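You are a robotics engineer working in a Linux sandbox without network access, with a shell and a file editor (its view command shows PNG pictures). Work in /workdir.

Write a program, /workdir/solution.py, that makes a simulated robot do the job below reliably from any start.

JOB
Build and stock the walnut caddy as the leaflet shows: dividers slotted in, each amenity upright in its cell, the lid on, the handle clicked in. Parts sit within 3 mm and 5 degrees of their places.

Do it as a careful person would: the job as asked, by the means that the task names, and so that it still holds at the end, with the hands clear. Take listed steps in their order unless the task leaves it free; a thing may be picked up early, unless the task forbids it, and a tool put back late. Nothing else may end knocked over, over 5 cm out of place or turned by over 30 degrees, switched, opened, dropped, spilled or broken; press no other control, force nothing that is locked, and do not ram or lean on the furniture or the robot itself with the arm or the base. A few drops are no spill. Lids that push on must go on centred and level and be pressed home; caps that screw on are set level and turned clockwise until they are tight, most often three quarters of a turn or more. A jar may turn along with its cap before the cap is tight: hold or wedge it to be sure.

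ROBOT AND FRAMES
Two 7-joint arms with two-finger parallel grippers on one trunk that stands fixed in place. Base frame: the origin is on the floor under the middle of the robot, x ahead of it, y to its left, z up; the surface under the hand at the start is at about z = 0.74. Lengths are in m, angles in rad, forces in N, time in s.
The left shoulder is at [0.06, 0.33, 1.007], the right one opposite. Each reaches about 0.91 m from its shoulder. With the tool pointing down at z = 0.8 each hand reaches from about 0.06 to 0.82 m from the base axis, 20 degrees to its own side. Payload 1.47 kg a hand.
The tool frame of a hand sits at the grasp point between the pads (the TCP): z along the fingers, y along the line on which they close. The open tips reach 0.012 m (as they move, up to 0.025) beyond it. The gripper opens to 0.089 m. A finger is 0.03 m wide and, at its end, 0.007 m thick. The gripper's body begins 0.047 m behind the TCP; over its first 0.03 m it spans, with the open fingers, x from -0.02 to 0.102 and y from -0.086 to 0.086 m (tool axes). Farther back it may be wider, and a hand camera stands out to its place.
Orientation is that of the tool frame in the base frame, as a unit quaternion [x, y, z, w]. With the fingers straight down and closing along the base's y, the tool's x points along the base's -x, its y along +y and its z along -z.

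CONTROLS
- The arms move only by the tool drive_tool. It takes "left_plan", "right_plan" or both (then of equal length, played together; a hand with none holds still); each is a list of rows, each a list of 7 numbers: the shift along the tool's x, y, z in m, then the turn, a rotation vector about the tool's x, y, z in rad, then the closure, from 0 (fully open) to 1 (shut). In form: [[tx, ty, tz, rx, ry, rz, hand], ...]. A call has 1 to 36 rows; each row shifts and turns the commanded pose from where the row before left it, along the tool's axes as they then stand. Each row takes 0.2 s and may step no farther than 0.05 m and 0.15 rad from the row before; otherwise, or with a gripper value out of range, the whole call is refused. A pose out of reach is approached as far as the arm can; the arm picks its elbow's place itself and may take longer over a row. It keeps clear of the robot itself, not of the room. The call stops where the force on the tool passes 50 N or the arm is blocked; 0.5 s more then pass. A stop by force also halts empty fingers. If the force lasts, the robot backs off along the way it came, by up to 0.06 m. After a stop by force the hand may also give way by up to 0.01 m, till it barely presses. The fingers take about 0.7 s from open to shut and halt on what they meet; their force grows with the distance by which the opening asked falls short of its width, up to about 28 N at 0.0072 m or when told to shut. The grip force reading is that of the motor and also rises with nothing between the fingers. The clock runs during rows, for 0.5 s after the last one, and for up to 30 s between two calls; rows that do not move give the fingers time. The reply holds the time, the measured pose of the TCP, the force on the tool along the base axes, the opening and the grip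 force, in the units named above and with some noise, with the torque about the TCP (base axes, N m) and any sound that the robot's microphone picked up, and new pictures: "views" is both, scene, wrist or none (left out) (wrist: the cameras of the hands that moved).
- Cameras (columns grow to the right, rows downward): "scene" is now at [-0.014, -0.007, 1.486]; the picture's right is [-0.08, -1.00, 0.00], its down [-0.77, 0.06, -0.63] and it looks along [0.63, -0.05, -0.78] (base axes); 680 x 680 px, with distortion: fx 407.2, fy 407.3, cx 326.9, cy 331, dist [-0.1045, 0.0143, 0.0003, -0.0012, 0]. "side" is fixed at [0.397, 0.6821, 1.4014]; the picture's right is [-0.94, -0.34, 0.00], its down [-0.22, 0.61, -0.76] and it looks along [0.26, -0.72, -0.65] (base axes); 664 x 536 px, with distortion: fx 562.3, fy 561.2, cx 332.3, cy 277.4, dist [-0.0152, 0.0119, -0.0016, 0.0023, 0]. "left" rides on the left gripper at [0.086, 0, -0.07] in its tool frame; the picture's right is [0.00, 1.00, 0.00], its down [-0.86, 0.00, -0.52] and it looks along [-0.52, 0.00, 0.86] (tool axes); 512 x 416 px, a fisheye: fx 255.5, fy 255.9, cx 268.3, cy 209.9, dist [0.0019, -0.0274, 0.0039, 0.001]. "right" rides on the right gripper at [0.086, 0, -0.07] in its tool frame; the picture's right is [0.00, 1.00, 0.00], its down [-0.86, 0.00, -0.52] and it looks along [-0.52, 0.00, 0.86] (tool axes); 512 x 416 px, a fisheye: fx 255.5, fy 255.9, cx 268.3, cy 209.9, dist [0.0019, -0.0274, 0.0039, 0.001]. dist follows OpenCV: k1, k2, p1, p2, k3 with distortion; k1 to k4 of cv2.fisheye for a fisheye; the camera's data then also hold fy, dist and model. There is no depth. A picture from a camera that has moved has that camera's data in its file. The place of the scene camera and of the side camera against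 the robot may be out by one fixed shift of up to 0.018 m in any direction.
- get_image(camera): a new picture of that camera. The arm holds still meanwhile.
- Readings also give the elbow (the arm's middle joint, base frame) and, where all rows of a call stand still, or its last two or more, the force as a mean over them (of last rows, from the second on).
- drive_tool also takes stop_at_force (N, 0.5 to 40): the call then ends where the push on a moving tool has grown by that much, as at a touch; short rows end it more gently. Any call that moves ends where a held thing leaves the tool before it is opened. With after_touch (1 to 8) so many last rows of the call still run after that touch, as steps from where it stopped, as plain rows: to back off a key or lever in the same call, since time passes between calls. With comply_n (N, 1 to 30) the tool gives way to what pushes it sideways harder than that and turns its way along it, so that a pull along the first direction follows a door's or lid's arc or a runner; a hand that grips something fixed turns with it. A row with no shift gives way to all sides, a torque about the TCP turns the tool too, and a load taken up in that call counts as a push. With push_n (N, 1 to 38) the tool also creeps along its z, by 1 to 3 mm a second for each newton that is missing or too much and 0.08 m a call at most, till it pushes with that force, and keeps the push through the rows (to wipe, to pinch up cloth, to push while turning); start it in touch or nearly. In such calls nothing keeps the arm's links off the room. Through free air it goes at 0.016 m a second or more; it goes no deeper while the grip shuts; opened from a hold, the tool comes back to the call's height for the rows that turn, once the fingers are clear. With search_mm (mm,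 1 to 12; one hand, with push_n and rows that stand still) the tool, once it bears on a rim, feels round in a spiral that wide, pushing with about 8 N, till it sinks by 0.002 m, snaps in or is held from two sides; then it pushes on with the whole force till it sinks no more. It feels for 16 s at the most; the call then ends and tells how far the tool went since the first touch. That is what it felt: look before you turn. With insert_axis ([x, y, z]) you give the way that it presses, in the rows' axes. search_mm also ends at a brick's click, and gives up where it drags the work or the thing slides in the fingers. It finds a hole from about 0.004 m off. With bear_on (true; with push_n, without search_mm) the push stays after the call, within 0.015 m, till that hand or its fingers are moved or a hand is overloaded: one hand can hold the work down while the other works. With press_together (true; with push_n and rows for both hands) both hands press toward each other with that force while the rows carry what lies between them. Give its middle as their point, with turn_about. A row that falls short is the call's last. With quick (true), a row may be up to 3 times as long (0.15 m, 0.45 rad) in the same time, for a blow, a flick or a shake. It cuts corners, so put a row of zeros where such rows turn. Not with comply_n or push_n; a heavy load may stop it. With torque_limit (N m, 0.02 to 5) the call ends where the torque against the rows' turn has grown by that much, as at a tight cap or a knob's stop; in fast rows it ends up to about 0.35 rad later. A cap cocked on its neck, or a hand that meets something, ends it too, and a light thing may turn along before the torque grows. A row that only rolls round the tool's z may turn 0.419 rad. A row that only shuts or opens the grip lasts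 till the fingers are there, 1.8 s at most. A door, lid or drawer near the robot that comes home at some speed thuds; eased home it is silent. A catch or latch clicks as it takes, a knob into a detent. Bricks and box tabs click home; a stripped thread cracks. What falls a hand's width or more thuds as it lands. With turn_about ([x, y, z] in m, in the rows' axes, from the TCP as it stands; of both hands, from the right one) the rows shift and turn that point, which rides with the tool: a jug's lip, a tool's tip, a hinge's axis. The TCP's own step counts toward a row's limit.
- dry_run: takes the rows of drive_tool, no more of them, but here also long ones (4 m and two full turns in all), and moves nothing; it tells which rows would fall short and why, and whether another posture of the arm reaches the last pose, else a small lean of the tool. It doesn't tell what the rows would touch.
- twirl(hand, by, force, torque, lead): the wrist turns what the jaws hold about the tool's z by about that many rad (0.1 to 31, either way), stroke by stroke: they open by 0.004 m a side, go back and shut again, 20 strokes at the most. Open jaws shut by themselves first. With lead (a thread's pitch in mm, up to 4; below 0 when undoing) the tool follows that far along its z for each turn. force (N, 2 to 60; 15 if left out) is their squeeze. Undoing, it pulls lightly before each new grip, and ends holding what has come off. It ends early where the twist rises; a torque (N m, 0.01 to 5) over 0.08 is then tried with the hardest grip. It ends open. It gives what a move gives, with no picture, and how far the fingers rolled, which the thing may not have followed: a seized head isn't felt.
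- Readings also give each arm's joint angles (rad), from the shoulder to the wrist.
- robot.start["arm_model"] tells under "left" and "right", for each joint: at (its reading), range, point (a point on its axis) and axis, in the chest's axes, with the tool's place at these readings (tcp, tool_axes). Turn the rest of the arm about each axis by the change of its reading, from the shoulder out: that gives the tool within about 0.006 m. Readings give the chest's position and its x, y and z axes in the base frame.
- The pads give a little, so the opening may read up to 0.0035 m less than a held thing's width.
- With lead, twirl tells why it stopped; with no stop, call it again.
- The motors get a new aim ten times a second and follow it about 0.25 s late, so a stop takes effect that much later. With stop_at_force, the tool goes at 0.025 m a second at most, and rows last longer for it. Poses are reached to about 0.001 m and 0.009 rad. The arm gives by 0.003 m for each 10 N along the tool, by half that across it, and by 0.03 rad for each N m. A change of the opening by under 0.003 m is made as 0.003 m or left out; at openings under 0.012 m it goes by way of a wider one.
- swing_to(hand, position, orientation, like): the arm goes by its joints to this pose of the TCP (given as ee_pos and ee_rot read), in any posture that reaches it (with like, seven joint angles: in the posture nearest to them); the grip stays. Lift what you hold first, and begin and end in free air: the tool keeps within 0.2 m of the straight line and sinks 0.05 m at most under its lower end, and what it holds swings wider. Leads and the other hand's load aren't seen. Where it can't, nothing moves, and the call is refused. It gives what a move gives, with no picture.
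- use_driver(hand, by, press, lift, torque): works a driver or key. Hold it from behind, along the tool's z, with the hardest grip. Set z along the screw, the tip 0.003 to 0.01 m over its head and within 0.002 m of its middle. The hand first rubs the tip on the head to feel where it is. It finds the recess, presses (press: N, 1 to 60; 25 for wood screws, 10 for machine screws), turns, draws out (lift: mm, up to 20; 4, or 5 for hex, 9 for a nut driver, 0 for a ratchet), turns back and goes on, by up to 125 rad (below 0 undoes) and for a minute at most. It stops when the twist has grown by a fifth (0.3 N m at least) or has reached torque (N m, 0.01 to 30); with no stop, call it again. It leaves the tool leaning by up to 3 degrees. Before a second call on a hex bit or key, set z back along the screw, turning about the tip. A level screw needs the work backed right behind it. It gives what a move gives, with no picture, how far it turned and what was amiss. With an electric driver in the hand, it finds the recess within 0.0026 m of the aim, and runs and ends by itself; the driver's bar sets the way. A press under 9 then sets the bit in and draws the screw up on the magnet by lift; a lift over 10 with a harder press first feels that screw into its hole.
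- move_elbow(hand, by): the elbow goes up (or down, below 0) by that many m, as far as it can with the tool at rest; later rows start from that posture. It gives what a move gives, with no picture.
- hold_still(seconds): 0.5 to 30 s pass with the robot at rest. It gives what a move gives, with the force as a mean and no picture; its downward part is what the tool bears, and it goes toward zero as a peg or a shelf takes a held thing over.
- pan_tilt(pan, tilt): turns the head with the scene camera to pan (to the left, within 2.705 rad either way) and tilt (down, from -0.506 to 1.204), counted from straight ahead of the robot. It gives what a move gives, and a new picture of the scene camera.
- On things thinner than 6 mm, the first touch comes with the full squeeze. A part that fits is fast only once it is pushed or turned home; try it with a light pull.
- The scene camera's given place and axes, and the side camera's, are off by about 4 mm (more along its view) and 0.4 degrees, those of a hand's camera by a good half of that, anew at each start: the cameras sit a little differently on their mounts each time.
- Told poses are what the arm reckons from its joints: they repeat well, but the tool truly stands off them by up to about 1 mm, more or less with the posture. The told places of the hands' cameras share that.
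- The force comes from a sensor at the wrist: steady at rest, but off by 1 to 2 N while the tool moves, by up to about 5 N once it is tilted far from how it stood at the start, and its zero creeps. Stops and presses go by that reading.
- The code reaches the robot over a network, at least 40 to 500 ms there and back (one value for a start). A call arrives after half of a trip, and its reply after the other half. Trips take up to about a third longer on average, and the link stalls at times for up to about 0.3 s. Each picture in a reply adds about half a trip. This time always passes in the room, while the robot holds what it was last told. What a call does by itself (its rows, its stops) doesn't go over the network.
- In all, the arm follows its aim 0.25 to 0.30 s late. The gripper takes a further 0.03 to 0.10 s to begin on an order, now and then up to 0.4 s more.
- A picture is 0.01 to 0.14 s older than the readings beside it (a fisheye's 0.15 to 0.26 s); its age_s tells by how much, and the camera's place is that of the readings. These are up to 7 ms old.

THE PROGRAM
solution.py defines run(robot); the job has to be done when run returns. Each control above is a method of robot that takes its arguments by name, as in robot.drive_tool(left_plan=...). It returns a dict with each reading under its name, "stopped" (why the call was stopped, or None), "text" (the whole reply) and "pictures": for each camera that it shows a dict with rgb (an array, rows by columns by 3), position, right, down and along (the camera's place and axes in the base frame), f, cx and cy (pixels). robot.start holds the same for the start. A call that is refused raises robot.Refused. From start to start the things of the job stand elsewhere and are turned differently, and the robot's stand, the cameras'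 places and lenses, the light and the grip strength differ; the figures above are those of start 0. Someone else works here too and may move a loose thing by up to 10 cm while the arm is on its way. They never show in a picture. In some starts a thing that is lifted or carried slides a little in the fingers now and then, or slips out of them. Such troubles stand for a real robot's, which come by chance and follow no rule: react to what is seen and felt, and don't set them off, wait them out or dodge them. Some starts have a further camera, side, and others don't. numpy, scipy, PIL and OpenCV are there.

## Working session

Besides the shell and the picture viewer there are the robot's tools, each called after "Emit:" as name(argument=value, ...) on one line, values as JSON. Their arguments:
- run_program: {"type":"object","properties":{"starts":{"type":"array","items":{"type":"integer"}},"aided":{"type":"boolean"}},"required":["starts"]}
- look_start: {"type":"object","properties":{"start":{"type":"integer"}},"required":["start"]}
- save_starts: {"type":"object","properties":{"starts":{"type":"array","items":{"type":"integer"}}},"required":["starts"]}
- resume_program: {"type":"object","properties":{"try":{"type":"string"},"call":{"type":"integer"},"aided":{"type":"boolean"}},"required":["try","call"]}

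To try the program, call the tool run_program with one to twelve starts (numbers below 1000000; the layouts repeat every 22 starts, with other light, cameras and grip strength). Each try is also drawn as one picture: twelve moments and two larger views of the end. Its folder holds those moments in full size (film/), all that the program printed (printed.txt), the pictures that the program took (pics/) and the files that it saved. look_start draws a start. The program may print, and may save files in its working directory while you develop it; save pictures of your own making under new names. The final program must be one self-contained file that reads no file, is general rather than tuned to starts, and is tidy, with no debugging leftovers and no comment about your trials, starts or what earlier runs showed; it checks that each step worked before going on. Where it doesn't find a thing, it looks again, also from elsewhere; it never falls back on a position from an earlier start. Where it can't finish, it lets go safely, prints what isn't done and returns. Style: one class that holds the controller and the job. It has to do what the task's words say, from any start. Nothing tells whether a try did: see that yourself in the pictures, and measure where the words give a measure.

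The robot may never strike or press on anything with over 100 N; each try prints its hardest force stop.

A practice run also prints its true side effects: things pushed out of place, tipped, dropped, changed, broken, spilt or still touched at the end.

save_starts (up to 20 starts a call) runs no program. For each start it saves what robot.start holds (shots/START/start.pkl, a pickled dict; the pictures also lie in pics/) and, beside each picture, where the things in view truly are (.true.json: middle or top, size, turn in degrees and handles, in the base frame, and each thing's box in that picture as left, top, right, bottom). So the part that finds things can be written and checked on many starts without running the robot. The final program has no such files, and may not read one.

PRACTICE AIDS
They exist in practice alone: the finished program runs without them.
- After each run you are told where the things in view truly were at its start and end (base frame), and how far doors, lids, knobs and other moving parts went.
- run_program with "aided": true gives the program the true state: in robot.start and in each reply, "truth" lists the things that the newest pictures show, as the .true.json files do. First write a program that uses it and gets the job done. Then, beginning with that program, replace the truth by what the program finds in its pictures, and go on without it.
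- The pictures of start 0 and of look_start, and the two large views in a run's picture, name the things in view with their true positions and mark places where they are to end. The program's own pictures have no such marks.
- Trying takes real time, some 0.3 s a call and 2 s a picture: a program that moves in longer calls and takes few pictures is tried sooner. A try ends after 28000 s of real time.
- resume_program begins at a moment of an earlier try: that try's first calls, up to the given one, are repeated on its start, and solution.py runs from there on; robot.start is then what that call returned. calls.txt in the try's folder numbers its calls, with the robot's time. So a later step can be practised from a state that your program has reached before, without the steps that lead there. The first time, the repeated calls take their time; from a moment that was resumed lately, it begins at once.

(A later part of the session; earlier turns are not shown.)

```bash
cd /workdir; cat src/30_vision.py src/50_class.py
```

```text
# ---------------------------------------------------------------- pictures

COARSE = 3
TONE_GRID = (np.sinh(np.linspace(-3, 3, 71)) / 9, np.sinh(np.linspace(-3.4, 2.6, 71)) / 9,
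             np.linspace(-2.2, 0.8, 21))


@lru_cache(maxsize=None)
def pixel_rays(lens, height, width):
    """Rays of every third pixel in the camera's axes, and which of them the lens shows."""
    fx, fy, cx, cy, *bend = lens
    pixels = lattice(np.arange(1.0, height + 1, COARSE), np.arange(1.0, width + 1, COARSE))
    flat = (pixels[:, ::-1] - [cx, cy]) / [fx, fy]
    angles = np.linspace(0, 1.4, 200)
    radius = np.linalg.norm(flat, axis=1)
    angle = np.interp(radius, angles * np.polyval([*bend[::-1], 1], angles ** 2), angles)
    rays = np.column_stack([unit(flat) * np.sin(angle)[:, None], np.cos(angle)])
    shown = (radius < 1.03) & (pixels > 4).all(1) & (pixels < [height - 5, width - 5]).all(1)
    return rays, shown, (-(-height // COARSE), -(-width // COARSE))


def make_view(hand, picture, tool_pose, gap):
    axes = np.column_stack([picture["right"], picture["down"], picture["along"]])
    told = pose(picture["position"], Rotation.from_matrix(axes).as_matrix())
    lens = (picture["f"], picture["fy"], picture["cx"], picture["cy"], *picture["dist"])
    image = cv2.GaussianBlur(np.asarray(picture["rgb"], np.float32), (0, 0), 0.6)
    return Record(hand=hand, image=image, lens=lens, told=told, frame=told, tool=tool_pose, gap=gap)


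def project(view, points):
    fx, fy, cx, cy, *bend = view.lens
    local = (points - view.frame[:3, 3]) @ view.frame[:3, :3]
    radius = np.hypot(local[..., 0], local[..., 1]) + 1e-9
    angle = np.arctan2(radius, local[..., 2]).clip(max=1.6)
    scale = angle * np.polyval([*bend[::-1], 1], angle ** 2) / radius
    return local[..., :2] * scale[..., None] * [fx, fy] + [cx, cy]


def lookup(image, pixels, scale=1):
    cells = (pixels + 0.5) / scale
    return image[cells[..., 1].clip(0, image.shape[0] - 1).astype(int),
                 cells[..., 0].clip(0, image.shape[1] - 1).astype(int)]


def sample(image, pixels):
    pixels = pixels.astype(np.float32)
    return cv2.remap(image, pixels[..., 0], pixels[..., 1], cv2.INTER_LINEAR,
                     borderMode=cv2.BORDER_REPLICATE)


def screen(view, solids):
    """Notes in the view how far its rays run before the gripper or these solids block them."""
    rays, shown, shape = pixel_rays(view.lens, *view.image.shape[:2])
    eye, rays = view.frame[:3, 3], rays @ view.frame[:3, :3].T
    parts = gripper(round(view.gap / MM)).solids
    own = cast(eye, rays, placed(parts[:1] + parts[5:], view.tool), 1.2 * MM)[0]
    depth = np.where(shown, np.minimum(own, cast(eye, rays, solids)[0] + 4 * MM), 0)
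    view.depth = ndimage.minimum_filter(depth.reshape(shape), 3)


def unblocked(view, points, pixels):
    return np.linalg.norm(points - view.frame[:3, 3], axis=-1) < lookup(view.depth, pixels, COARSE)


def tones(image):
    """Red and blue against green, and brightness, all as logarithms."""
    logs = np.log(image + 4)
    return np.stack([logs[..., 0] - logs[..., 1], logs[..., 2] - logs[..., 1], logs.mean(-1)], -1)


def table_tone(views, height):
    """The table's colour in this camera: the commonest tint where the table should show."""
    points = lattice(np.arange(0.22, 0.8, 0.01), spread(0.6, 0.01), [height])
    found = []
    for view in views:
        screen(view, [])
        pixels = project(view, points)
        found.append(lookup(cv2.blur(view.image, (5, 5)), pixels)[unblocked(view, points, pixels)])
    found = np.vstack(found)
    tints = tones(found)[:, :2]
    alike = np.linalg.norm(tints[::len(tints) // 200 + 1, None] - tints, axis=2) < 0.025
    return np.median(found[alike[alike.sum(1).argmax()]], axis=0)


def balanced(view, table):
    image = cv2.GaussianBlur(view.image, (0, 0), 0.7) * np.float32(120 / table)
    return tones(image) - np.float32([0, 0, np.log(124)])


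@lru_cache(maxsize=None)
def palette():
    """For each colour, how likely every cell of a grid of tones is to be that colour."""
    cells = lattice(*TONE_GRID)
    density = {}
    for name, (*middle, a, b, c, ab, ac, bc) in COLOURS.items():
        scatter = np.array([[1, ab, ac], [ab, 1, bc], [ac, bc, 1]]) * np.outer([a, b, c], [a, b, c])
        scatter += np.diag([1.0, 1.0, 100.0])
        offset = 100 * cells - middle
        square = (offset @ np.linalg.inv(scatter) * offset).sum(1)
        density[name] = (1 + square / 5) ** -4 / np.sqrt(np.linalg.det(scatter))
    rivals = 0.3 * sum(density.values()) + 0.7 * density["table"] + 1e-7
    return {name: np.float32(value / (0.7 * value + rivals)) for name, value in density.items()}


def classify(view, table):
    tone = balanced(view, table)
    view.cells = np.ravel_multi_index(
        [np.searchsorted((axis[1:] + axis[:-1]) / 2, tone[..., k]) for k, axis in enumerate(TONE_GRID)],
        [len(axis) for axis in TONE_GRID])


# ---------------------------------------------------------------- finding shapes by colour

def silhouette(shape, frame, eye, count):
    """Points on the side of a shape that faces an eye and points just beside it, with their solids."""
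    local = apply(invert(frame), eye)
    ahead = unit(shape.middle - local)
    across = unit(np.cross(ahead, X if abs(ahead[0]) < 0.8 else Y))
    basis = np.array([across, np.cross(ahead, across)])
    rays = shape.cloud - local
    span = np.linalg.norm(shape.middle - local)
    flat = rays @ basis.T * (span / np.maximum(rays @ ahead, 0.3 * span))[:, None]
    low, high = flat.min(0) - 8 * MM, flat.max(0) + 8 * MM
    step = max(1.5 * MM, (high - low).max() / 90)
    grid = [np.arange(a, b, step) for a, b in zip(low, high)]
    rays = unit(lattice(*grid) @ basis + span * ahead)
    depth, which = cast(local, rays, shape.solids)
    empty = (which < 0).reshape(len(grid[0]), -1)
    apart, nearest = ndimage.distance_transform_edt(empty, return_indices=True)
    nearest, apart = np.ravel_multi_index(nearest, empty.shape).ravel(), apart.ravel() * step
    points = apply(frame, local + rays * depth[nearest, None].clip(max=9))
    groups = []
    for group in (apart == 0, (apart > 1.4 * MM) & (apart < 4.6 * MM + step)):
        group = np.random.default_rng(0).permutation(np.flatnonzero(group))[:count]
        groups.append((points[group], which[nearest[group]]))
    return groups


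def agreement(views, thing, frame, offsets, count=120):
    """How well the colours in the views agree with a thing at this pose plus each offset."""
    colours = np.array([thing.colour if s.colour == "own" else s.colour for s in thing.shape.solids])
    total, weight = np.zeros(len(offsets)), np.full(len(offsets), 0.25)
    centres = apply(frame, thing.shape.middle) + offsets
    for view in views:
        if (lookup(view.depth, project(view, centres), COARSE) == 0).all():
            continue
        means, shares = [], []
        for points, which in silhouette(thing.shape, frame, view.frame[:3, 3], count):
            points = points + offsets[:, None]
            pixels = project(view, points)
            seen, cells = unblocked(view, points, pixels), lookup(view.cells, pixels)
            value = sum(palette()[c][cells] * (colours[which] == c) for c in set(colours))
            means.append((value * seen).sum(1) / (seen.sum(1) + 2))
            shares.append(seen.sum(1) / max(1, len(which)))
        total += shares[0] * (means[0] - 0.8 * means[1])
        weight += shares[0]
    return total / weight


def likely_spots(views, thing, centre, taken=()):
    """Where a level slice round a centre has the thing's colour, the taken solids aside: (x, y, yaw)."""
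    step, half = 3 * MM, thing.shape.half
    xs, ys = centre[0] + spread(0.33, step), centre[1] + spread(0.6, step)
    points = lattice(xs, ys, centre[2:])
    colours = {thing.colour if s.colour == "own" else s.colour for s in thing.shape.solids}
    chart = sum(palette()[c] * (1 if c == thing.colour else 0.6) for c in colours)
    total, weight = 0, 0.5
    for view in views:
        pixels = project(view, points)
        seen = unblocked(view, points, pixels)
        eye = view.frame[:3, 3]
        seen[seen] = cast(eye, unit(points[seen] - eye), taken, 2 * MM)[1] < 0
        total, weight = total + seen * chart[lookup(view.cells, pixels)], weight + seen
    layer = np.float32(total / weight).reshape(len(xs), len(ys))
    yaws = [0.0] if half.max() < 0.05 else spread(np.pi / 2, 3 * DEG)[1:]
    axis = spread(np.hypot(half[0], half[1]) + 0.015, step)
    scores = []
    for yaw in yaws:
        over = np.abs(lattice(axis, axis) @ turn(Z * yaw)[:2, :2]) - half[:2]
        over = over.max(1) if len(yaws) > 1 else np.linalg.norm(over + half[:2], axis=1) - half[0]
        inside, beside = over < 0, (over > 4 * MM) & (over < 0.014)
        kernel = inside / inside.sum() - 0.8 * beside / beside.sum()
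        scores.append(cv2.filter2D(layer, -1, np.float32(kernel).reshape(len(axis), -1)))
    best = np.max(scores, 0)
    rows, columns = np.nonzero((best == ndimage.maximum_filter(best, 11)) & (best > 0.05))
    order = np.argsort(-best[rows, columns])[:5]
    return [(xs[i], ys[j], yaws[np.argmax([s[i, j] for s in scores])])
            for i, j in zip(rows[order], columns[order])]


def best_views(views, point, count=4):
    """The nearest views in which nothing hides a point."""
    points = point + lattice(*[spread(0.015, 0.015)] * 2, [0.01])
    merits = [unblocked(view, points, project(view, points)).mean() ** 2
              / np.linalg.norm(point - view.frame[:3, 3]) for view in views]
    return [views[k] for k in np.argsort(merits)[::-1][:count]]


def climb(views, thing, frame, step, angle, shifts=(X, Y), turns=(Z,)):
    """Shifts and turns a thing, along and about these axes, to where the colours agree best."""
    for _ in range(12):
        offsets = lattice(*[spread(2 * step, step)] * len(shifts)) @ shifts
        centre = apply(frame, thing.shape.middle)
        trials = [frame] + [turned(frame, axis * a, centre) for axis in turns for a in (-angle, angle)]
        scores = np.array([agreement(views, thing, trial, offsets, 150) for trial in trials])
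        trial, offset = np.unravel_index(scores.argmax(), scores.shape)
        frame = shifted(trials[trial], offsets[offset])
        if scores.max() < scores[0].max() + 0.01:
            step, angle = step / 2, angle / 2
        if step < 0.6 * MM:
            break
    return frame, scores.max()


# ---------------------------------------------------------------- fitting shapes to edges

def outline(shape, frame, eye):
    """The edges and side lines of a shape that an eye sees: points and directions."""
    local = apply(invert(frame), eye)
    edges = [shape.edges]
    for solid in shape.solids:
        if solid.round and solid.half[2] > 3.6 * MM:
            radius, half = solid.half[0] / MM, solid.half[2] / MM - 1
            seen = apply(invert(solid.frame), local) / MM
            opening = np.arccos(min(1.0, radius / np.hypot(seen[0], seen[1])))
            for angle in heading(seen) + np.array([-opening, opening]):
                x, y = radius * np.cos(angle), radius * np.sin(angle)
                side = line((x, y, -half), (x, y, half))
                edges.append(np.hstack([apply(solid.frame, side[:, :3]), side[:, 3:] @ solid.frame[:3, :3].T]))
    edges = np.vstack(edges)
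    rays = edges[:, :3] - local
    edges = edges[cast(local, unit(rays), shape.solids, -1.1 * MM)[0] > np.linalg.norm(rays, axis=1)]
    return apply(frame, edges[:, :3]), edges[:, 3:] @ frame[:3, :3].T


def edge_offsets(view, pixels, normals, reach):
    """Offset along each normal to the likeliest edge within reach, and whether there is one."""
    steps = np.arange(-reach - 1.5, reach + 1.6, 0.5)
    tangents = normals[:, ::-1] * [1, -1]
    track = pixels[:, None] + steps[:, None] * normals[:, None]
    profile = sum(sample(view.image, track + k * tangents[:, None]) for k in (-1.2, 0, 1.2)) / 3
    slope = np.linalg.norm(profile[:, 2:] - profile[:, :-2], axis=2)
    peak = (slope[:, 1:-1] >= slope[:, :-2]) & (slope[:, 1:-1] > slope[:, 2:]) & (slope[:, 1:-1] > 3)
    merit = peak * np.sqrt(slope[:, 1:-1]) * np.exp(-0.5 * (steps[2:-2] / reach) ** 2)
    best, rows = merit.argmax(1), np.arange(len(pixels))
    before, at, after = (slope[rows, best + k] for k in range(3))
    offsets = steps[best + 2] + 0.25 * (before - after) / np.minimum(before - 2 * at + after, -1e-6)
    return offsets, merit.max(1) > 0


def edge_evidence(view, shape, frame, reach):
    """Outline points, how their pixels move across the edge with them, and how far they should."""
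    points, directions = outline(shape, frame, view.frame[:3, 3])
    pixels = project(view, points)
    keep = unblocked(view, points, pixels)
    points, directions, pixels = points[keep], directions[keep], pixels[keep]
    if not len(points):
        return points, points, np.zeros(0), np.zeros(0, bool)
    rates = (project(view, points[:, None] + 1e-5 * np.eye(3)) - pixels[:, None]) / 1e-5
    normals = unit(np.einsum("ni,nij->nj", directions, rates))[:, ::-1] * [1, -1]
    return (points, np.einsum("nij,nj->ni", rates, normals), *edge_offsets(view, pixels, normals, reach))


def fit_edges(views, shape, frame, slack, axes=np.eye(3), reaches=(4, 3, 2, 1.5), mount=None):
    """Moves a shape onto the edges in the views.

    slack holds how far it may shift along and turn about the axes. With mount, the camera's error
    on its hand is fitted too. Gives the pose, the share of the outline that lies on edges, and
    that error.
    """
    mount_slack = [4 * MM] * 3 + [0.008] * 3 if mount is not None else [1e-7] * 6
    wobble = [0.3 * MM if len(views) > 1 else 1e-7] * (3 * len(views))
    prior = np.diag(np.array([*slack, *mount_slack, *wobble]) ** -2.0)
    state, start, centre = np.zeros(len(prior)), frame, apply(frame, shape.middle)
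    if mount is not None:
        state[6:12] = mount
    for reach in reaches:
        rows, wanted, count = [], [], 0
        for k, view in enumerate(views):
            own = slice(12 + 3 * k, 15 + 3 * k)
            points, rates, offsets, found = edge_evidence(view, shape, shifted(frame, state[own]), reach)
            row = np.zeros((len(points), len(state)))
            row[:, :3], row[:, 3:6] = rates @ axes, np.cross(points - centre, rates) @ axes
            row[:, 6:9] = -rates @ view.frame[:3, :3]
            row[:, 9:12] = -np.cross(points - view.frame[:3, 3], rates) @ view.frame[:3, :3]
            row[:, own] = rates
            rows.append(row[found])
            wanted.append(offsets[found])
            count += len(points)
        rows, wanted, step = np.vstack(rows), np.concatenate(wanted), 0 * state
        for _ in range(8):
            weights = 1 / (1 + ((rows @ step - wanted) / max(0.35, 0.2 * reach)) ** 2)
            step = np.linalg.solve(rows.T @ (rows * weights[:, None]) + prior,
                                   rows.T @ (weights * wanted) - prior @ state)
        state = state + step
        frame = shifted(turned(start, axes @ state[3:6], centre), axes @ state[:3])
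        if mount is not None:
            for view in views:
                view.frame = view.told @ pose(state[6:9], turn(state[9:12]))
    support = (np.abs(rows @ step - wanted) < 0.8).sum() / (count + 20)
    return frame, support, state[6:12]


def merit(views, thing, frame, support):
    """How well the pictures bear out a pose: about 1.2 when they do, under 0.6 when they don't."""
    return agreement(views, thing, frame, np.zeros((1, 3)), 400)[0] + 0.6 * support


def is_round_upright(shape, frame):
    return shape.symmetry > 4 and abs(frame[2, 2]) > 0.99


def settle(views, thing, frame):
    """Fits a thing to the edges that stays at its height and tilt. Gives its pose and merit."""
    lean, rise = 0.003 if abs(frame[2, 2]) > 0.99 else 0.02, MM if len(views) > 1 else 0.05 * MM
    slack = [4 * MM, 4 * MM, rise, lean, lean, 1e-5 if is_round_upright(thing.shape, frame) else 0.1]
    frame, support, _ = fit_edges(views, thing.shape, frame, slack)
    return frame, merit(views, thing, frame, support)


def refine(views, thing, frame):
    """Like settle, for a thing that may be some way off."""
    turns = [] if is_round_upright(thing.shape, frame) else [Z]
    angle = 1.5 * DEG if thing.shape.symmetry == 2 else 8 * DEG
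    return settle(views, thing, climb(views, thing, frame, 2 * MM, angle, turns=turns)[0])


def refine_freely(views, thing, frame):
    """Fits a thing that may lean on something. It has to fit clearly better to count as much."""
    angle = 5 * DEG if thing.shape.symmetry == 2 else 14 * DEG
    frame, _ = climb(views, thing, frame, 3 * MM, angle, np.eye(3), np.eye(3))
    frame, support, _ = fit_edges(views, thing.shape, frame, [3 * MM] * 3 + [0.1] * 3)
    return frame, merit(views, thing, frame, support) - 0.08


def other_hand(hand):
    return HANDS[hand == "left"]


class CaddyBuilder:
    """The controller of both arms and the job."""

    def __init__(self, robot):
        self.robot = robot
        self.reading = dict(robot.start)
        axes = Rotation.from_matrix(np.array(robot.start["chest axes"]).T).as_matrix()
        chest = pose(robot.start["chest position"], axes)
        self.arms = {hand: make_arm(robot.start["arm_model"][hand], chest) for hand in HANDS}
        self.aim = {hand: self.tool_pose(hand) for hand in HANDS}
        self.asked_gap = dict.fromkeys(HANDS, OPEN)
        self.mount = {hand: np.zeros(6) for hand in HANDS}
        self.table_colour = {}
        self.parked = set()
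        self.station = None
        self.tops = [box((570, 0, TABLE_HEIGHT / MM - 50), (400, 900, 50))]
        self.fixtures = []

        self.tray = self.make_thing("tray", tray_shape(), "walnut")
        long, short = divider_shape(209), divider_shape(157)
        slots = [(long, pose((x * PITCH, 0, FLOOR), turn(Z * np.pi / 2))) for x in (-0.5, 0.5)]
        slots += [(short, pose((0, y * PITCH, FLOOR))) for y in (-1, 0, 1)]
        self.dividers = [self.make_thing("long divider" if shape is long else "short divider",
                                         shape, "wood", place) for shape, place in slots]
        shapes = [bottle_shape()] * 4 + [carton_shape()] * 4 + [pot_shape()] * 3 + [jar_shape()]
        self.amenities = []
        for (row, column), shape in zip(product(range(3), range(4)), shapes):
            name, colour = ROWS[row][column]
            cell = pose(((1 - row) * PITCH, (1.5 - column) * PITCH, FLOOR))
            self.amenities.append(self.make_thing(name, shape, colour, cell))
        self.jar = self.amenities[-1]
        self.lid = self.make_thing("lid", lid_shape(), "wood")
        self.handle = self.make_thing("handle", handle_shape(), "brass", pose(Z * 8 * MM, turn(Z * np.pi / 2)))
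        self.things = [self.tray, *self.dividers, self.handle, *self.amenities, self.lid]

    @staticmethod
    def make_thing(name, shape, colour, place=None):
        """pose: where it was last seen; place: where it belongs, in the tray's frame."""
        return Record(name=name, shape=shape, colour=colour, place=place, pose=None,
                      hand=None, grip=None, done=False)

    def solids(self, hand, without=None):
        """Everything known that is in this hand's way, but for one thing and what it holds."""
        other = other_hand(hand)
        found = self.tops + self.fixtures
        for thing in self.things:
            if thing is not without and thing.pose is not None and thing.hand != hand:
                found += placed(thing.shape.solids, thing.pose)
        if self.load(other):
            links = forward(self.arms[other], self.joints(other))[1][0] / MM
            found += placed(gripper(round(self.gap(other) / MM)).solids, self.tool_pose(other))
            found += [rod(links[3], links[5], 90), rod(links[5], links[6], 90)]
        return found

    # ------------------------------------------------------------ moving

    def tool_pose(self, hand):
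        rotation = Rotation.from_quat(self.reading[hand + "_ee_rot"]).as_matrix()
        return pose(self.reading[hand + "_ee_pos"], rotation)

    def joints(self, hand):
        return np.array([self.reading[hand + "_joint angles"]])

    def gap(self, hand):
        return self.reading[hand + "_finger_gap"]

    def force(self, hand):
        return np.array(self.reading[hand + "_ft_force"])

    def load(self, hand):
        return next((thing for thing in self.things if thing.hand == hand), None)

    def play(self, hand, rows, **options):
        """Runs rows of a shift and a turn each. Tells whether they ran to their end."""
        closure = float(np.clip(1 - self.asked_gap[hand] / OPEN, 0, 1))
        rows = [[*map(float, row), closure] for row in rows]
        self.parked.discard(hand)
        load = self.load(hand)
        for first in range(0, len(rows), 36):
            reply = self.robot.drive_tool(**{hand + "_plan": rows[first:first + 36]}, **options)
            self.reading.update(reply)
            if load:
                load.pose = self.tool_pose(hand) @ load.grip
            if reply["stopped"] or "out of reach" in reply["text"]:
                self.aim[hand] = self.tool_pose(hand)
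                return False
        return True

    def drive(self, hand, path, step=0.04, angle=0.13, **options):
        """Takes the tool along straight ways through these poses and lets it come to rest."""
        poses = [self.aim[hand], *along([self.aim[hand], *path], step, angle)]
        moves = [invert(a) @ b for a, b in zip(poses, poses[1:])]
        rows = [[*move[:3, 3], *Rotation.from_matrix(move[:3, :3]).as_rotvec()] for move in moves]
        self.aim[hand] = path[-1]
        return self.play(hand, rows + [[0] * 6] * 2, **options)

    def set_gap(self, hand, gap):
        if abs(gap - self.asked_gap[hand]) > 0.5 * MM:
            self.asked_gap[hand] = gap
            self.play(hand, [[0] * 6] * 3)

    def swing(self, hand, goal, posture):
        try:
            self.reading.update(self.robot.swing_to(
                hand=hand, position=goal[:3, 3].tolist(), like=posture.tolist(),
                orientation=Rotation.from_matrix(goal[:3, :3]).as_quat().tolist()))
        except self.robot.Refused:
            return False
        self.parked.discard(hand)
        arrived = not self.reading["stopped"] and np.linalg.norm((self.tool_pose(hand) - goal)[:3, 3]) < 3 * MM
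        self.aim[hand] = goal if arrived else self.tool_pose(hand)
        return arrived

    # ------------------------------------------------------------ planning ways

    @staticmethod
    def room(poses, gap, solids, load=None):
        """Least clearance of the gripper, and of points that ride with it, over some poses."""
        parts = gripper(round(gap / MM))
        cloud, room = parts.cloud, parts.room
        if load is not None:
            cloud, room = np.vstack([cloud, load]), np.concatenate([room, np.zeros(len(load))])
        return clearance(np.vstack([apply(p, cloud) for p in poses]), solids, np.tile(room, len(poses)))

    def route(self, start, goal, gap, solids, load=None):
        """The lowest way from one tool pose to another that passes clear of everything."""
        for height in np.arange(min(start[2, 3], goal[2, 3]), PERCH_HEIGHT + 0.05, 0.012):
            ends = [at_height(end, max(height, end[2, 3])) for end in (start, goal)]
            if all(self.room([end], gap, solids, load) > 0.012 for end in ends) and \
                    self.room(along(ends, 0.02, 0.15), gap, solids, load) > 0.012:
                return [start, *ends, goal]
        return None

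    def entry(self, hand, path, gap):
        """A way from a perch to the start of a path, and postures there that can follow both."""
        arm = self.arms[hand]
        if max(overreach(arm, p) for p in path) > 0:
            return None
        top = perch(arm, path[0])
        joints = postures(arm, top)
        if not len(joints) or ease(arm, joints, [top, *path]).max() < 0:
            return None
        way = self.route(top, path[0], gap, self.solids(hand))
        if way is None:
            return None
        spare = ease(arm, joints, way + path[1:])
        order = np.argsort(0.04 * np.abs(joints - self.joints(hand)).sum(1) - spare)
        return Record(way=way, postures=joints[order[spare[order] > 0]]) if spare.max() > 0 else None

    def rise(self, hand):
        """Takes the hand up to a perch."""
        for _ in range(3):
            here = self.aim[hand]
            top = perch(self.arms[hand], here)
            if here[2, 3] > PERCH_HEIGHT - 0.035 and here[0, 3] < 0.63:
                return
            way = self.route(here, top, self.gap(hand), self.solids(hand)) or [at_height(here, PERCH_HEIGHT), top]
            self.drive(hand, way)

    def swing_is_clear(self, hand, posture):
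        arm, joints = self.arms[hand], np.linspace(self.joints(hand)[0], posture, 25)
        links = link_room(arm, joints)
        return (links.min() >= min(0, links[0] - 0.05)
                and self.room(forward(arm, joints)[0], self.gap(hand), self.solids(hand)) > 0.025)

    def enter(self, hand, path, gap):
        """Brings the empty hand to the start of a path, in a posture that can follow all of it."""
        arm = self.arms[hand]
        if not self.load(other_hand(hand)):
            self.park(other_hand(hand))
        way = self.route(self.aim[hand], path[0], max(gap, self.gap(hand)), self.solids(hand))
        if way is None or ease(arm, self.joints(hand), way + path[1:])[0] < 0.15:
            entry = self.entry(hand, path, gap)
            if entry is None:
                return False
            self.rise(hand)
            way = entry.way
            if not any(self.swing_is_clear(hand, p) and self.swing(hand, way[0], p) for p in entry.postures):
                return False
        self.asked_gap[hand] = gap
        return self.drive(hand, way[1:])

    def park(self, hand):
        if hand not in self.parked:
            arm = self.arms[hand]
            goal = overhead(arm, 0.40, 0.42 * side_of(arm))
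            self.rise(hand)
            joints = postures(arm, goal)
            merit = ease(arm, joints, [goal, goal]) - 0.04 * np.abs(joints - self.joints(hand)).sum(1)
            for posture in joints[np.argsort(-merit)]:
                if self.swing_is_clear(hand, posture) and self.swing(hand, goal, posture):
                    break
            self.parked.add(hand)
```

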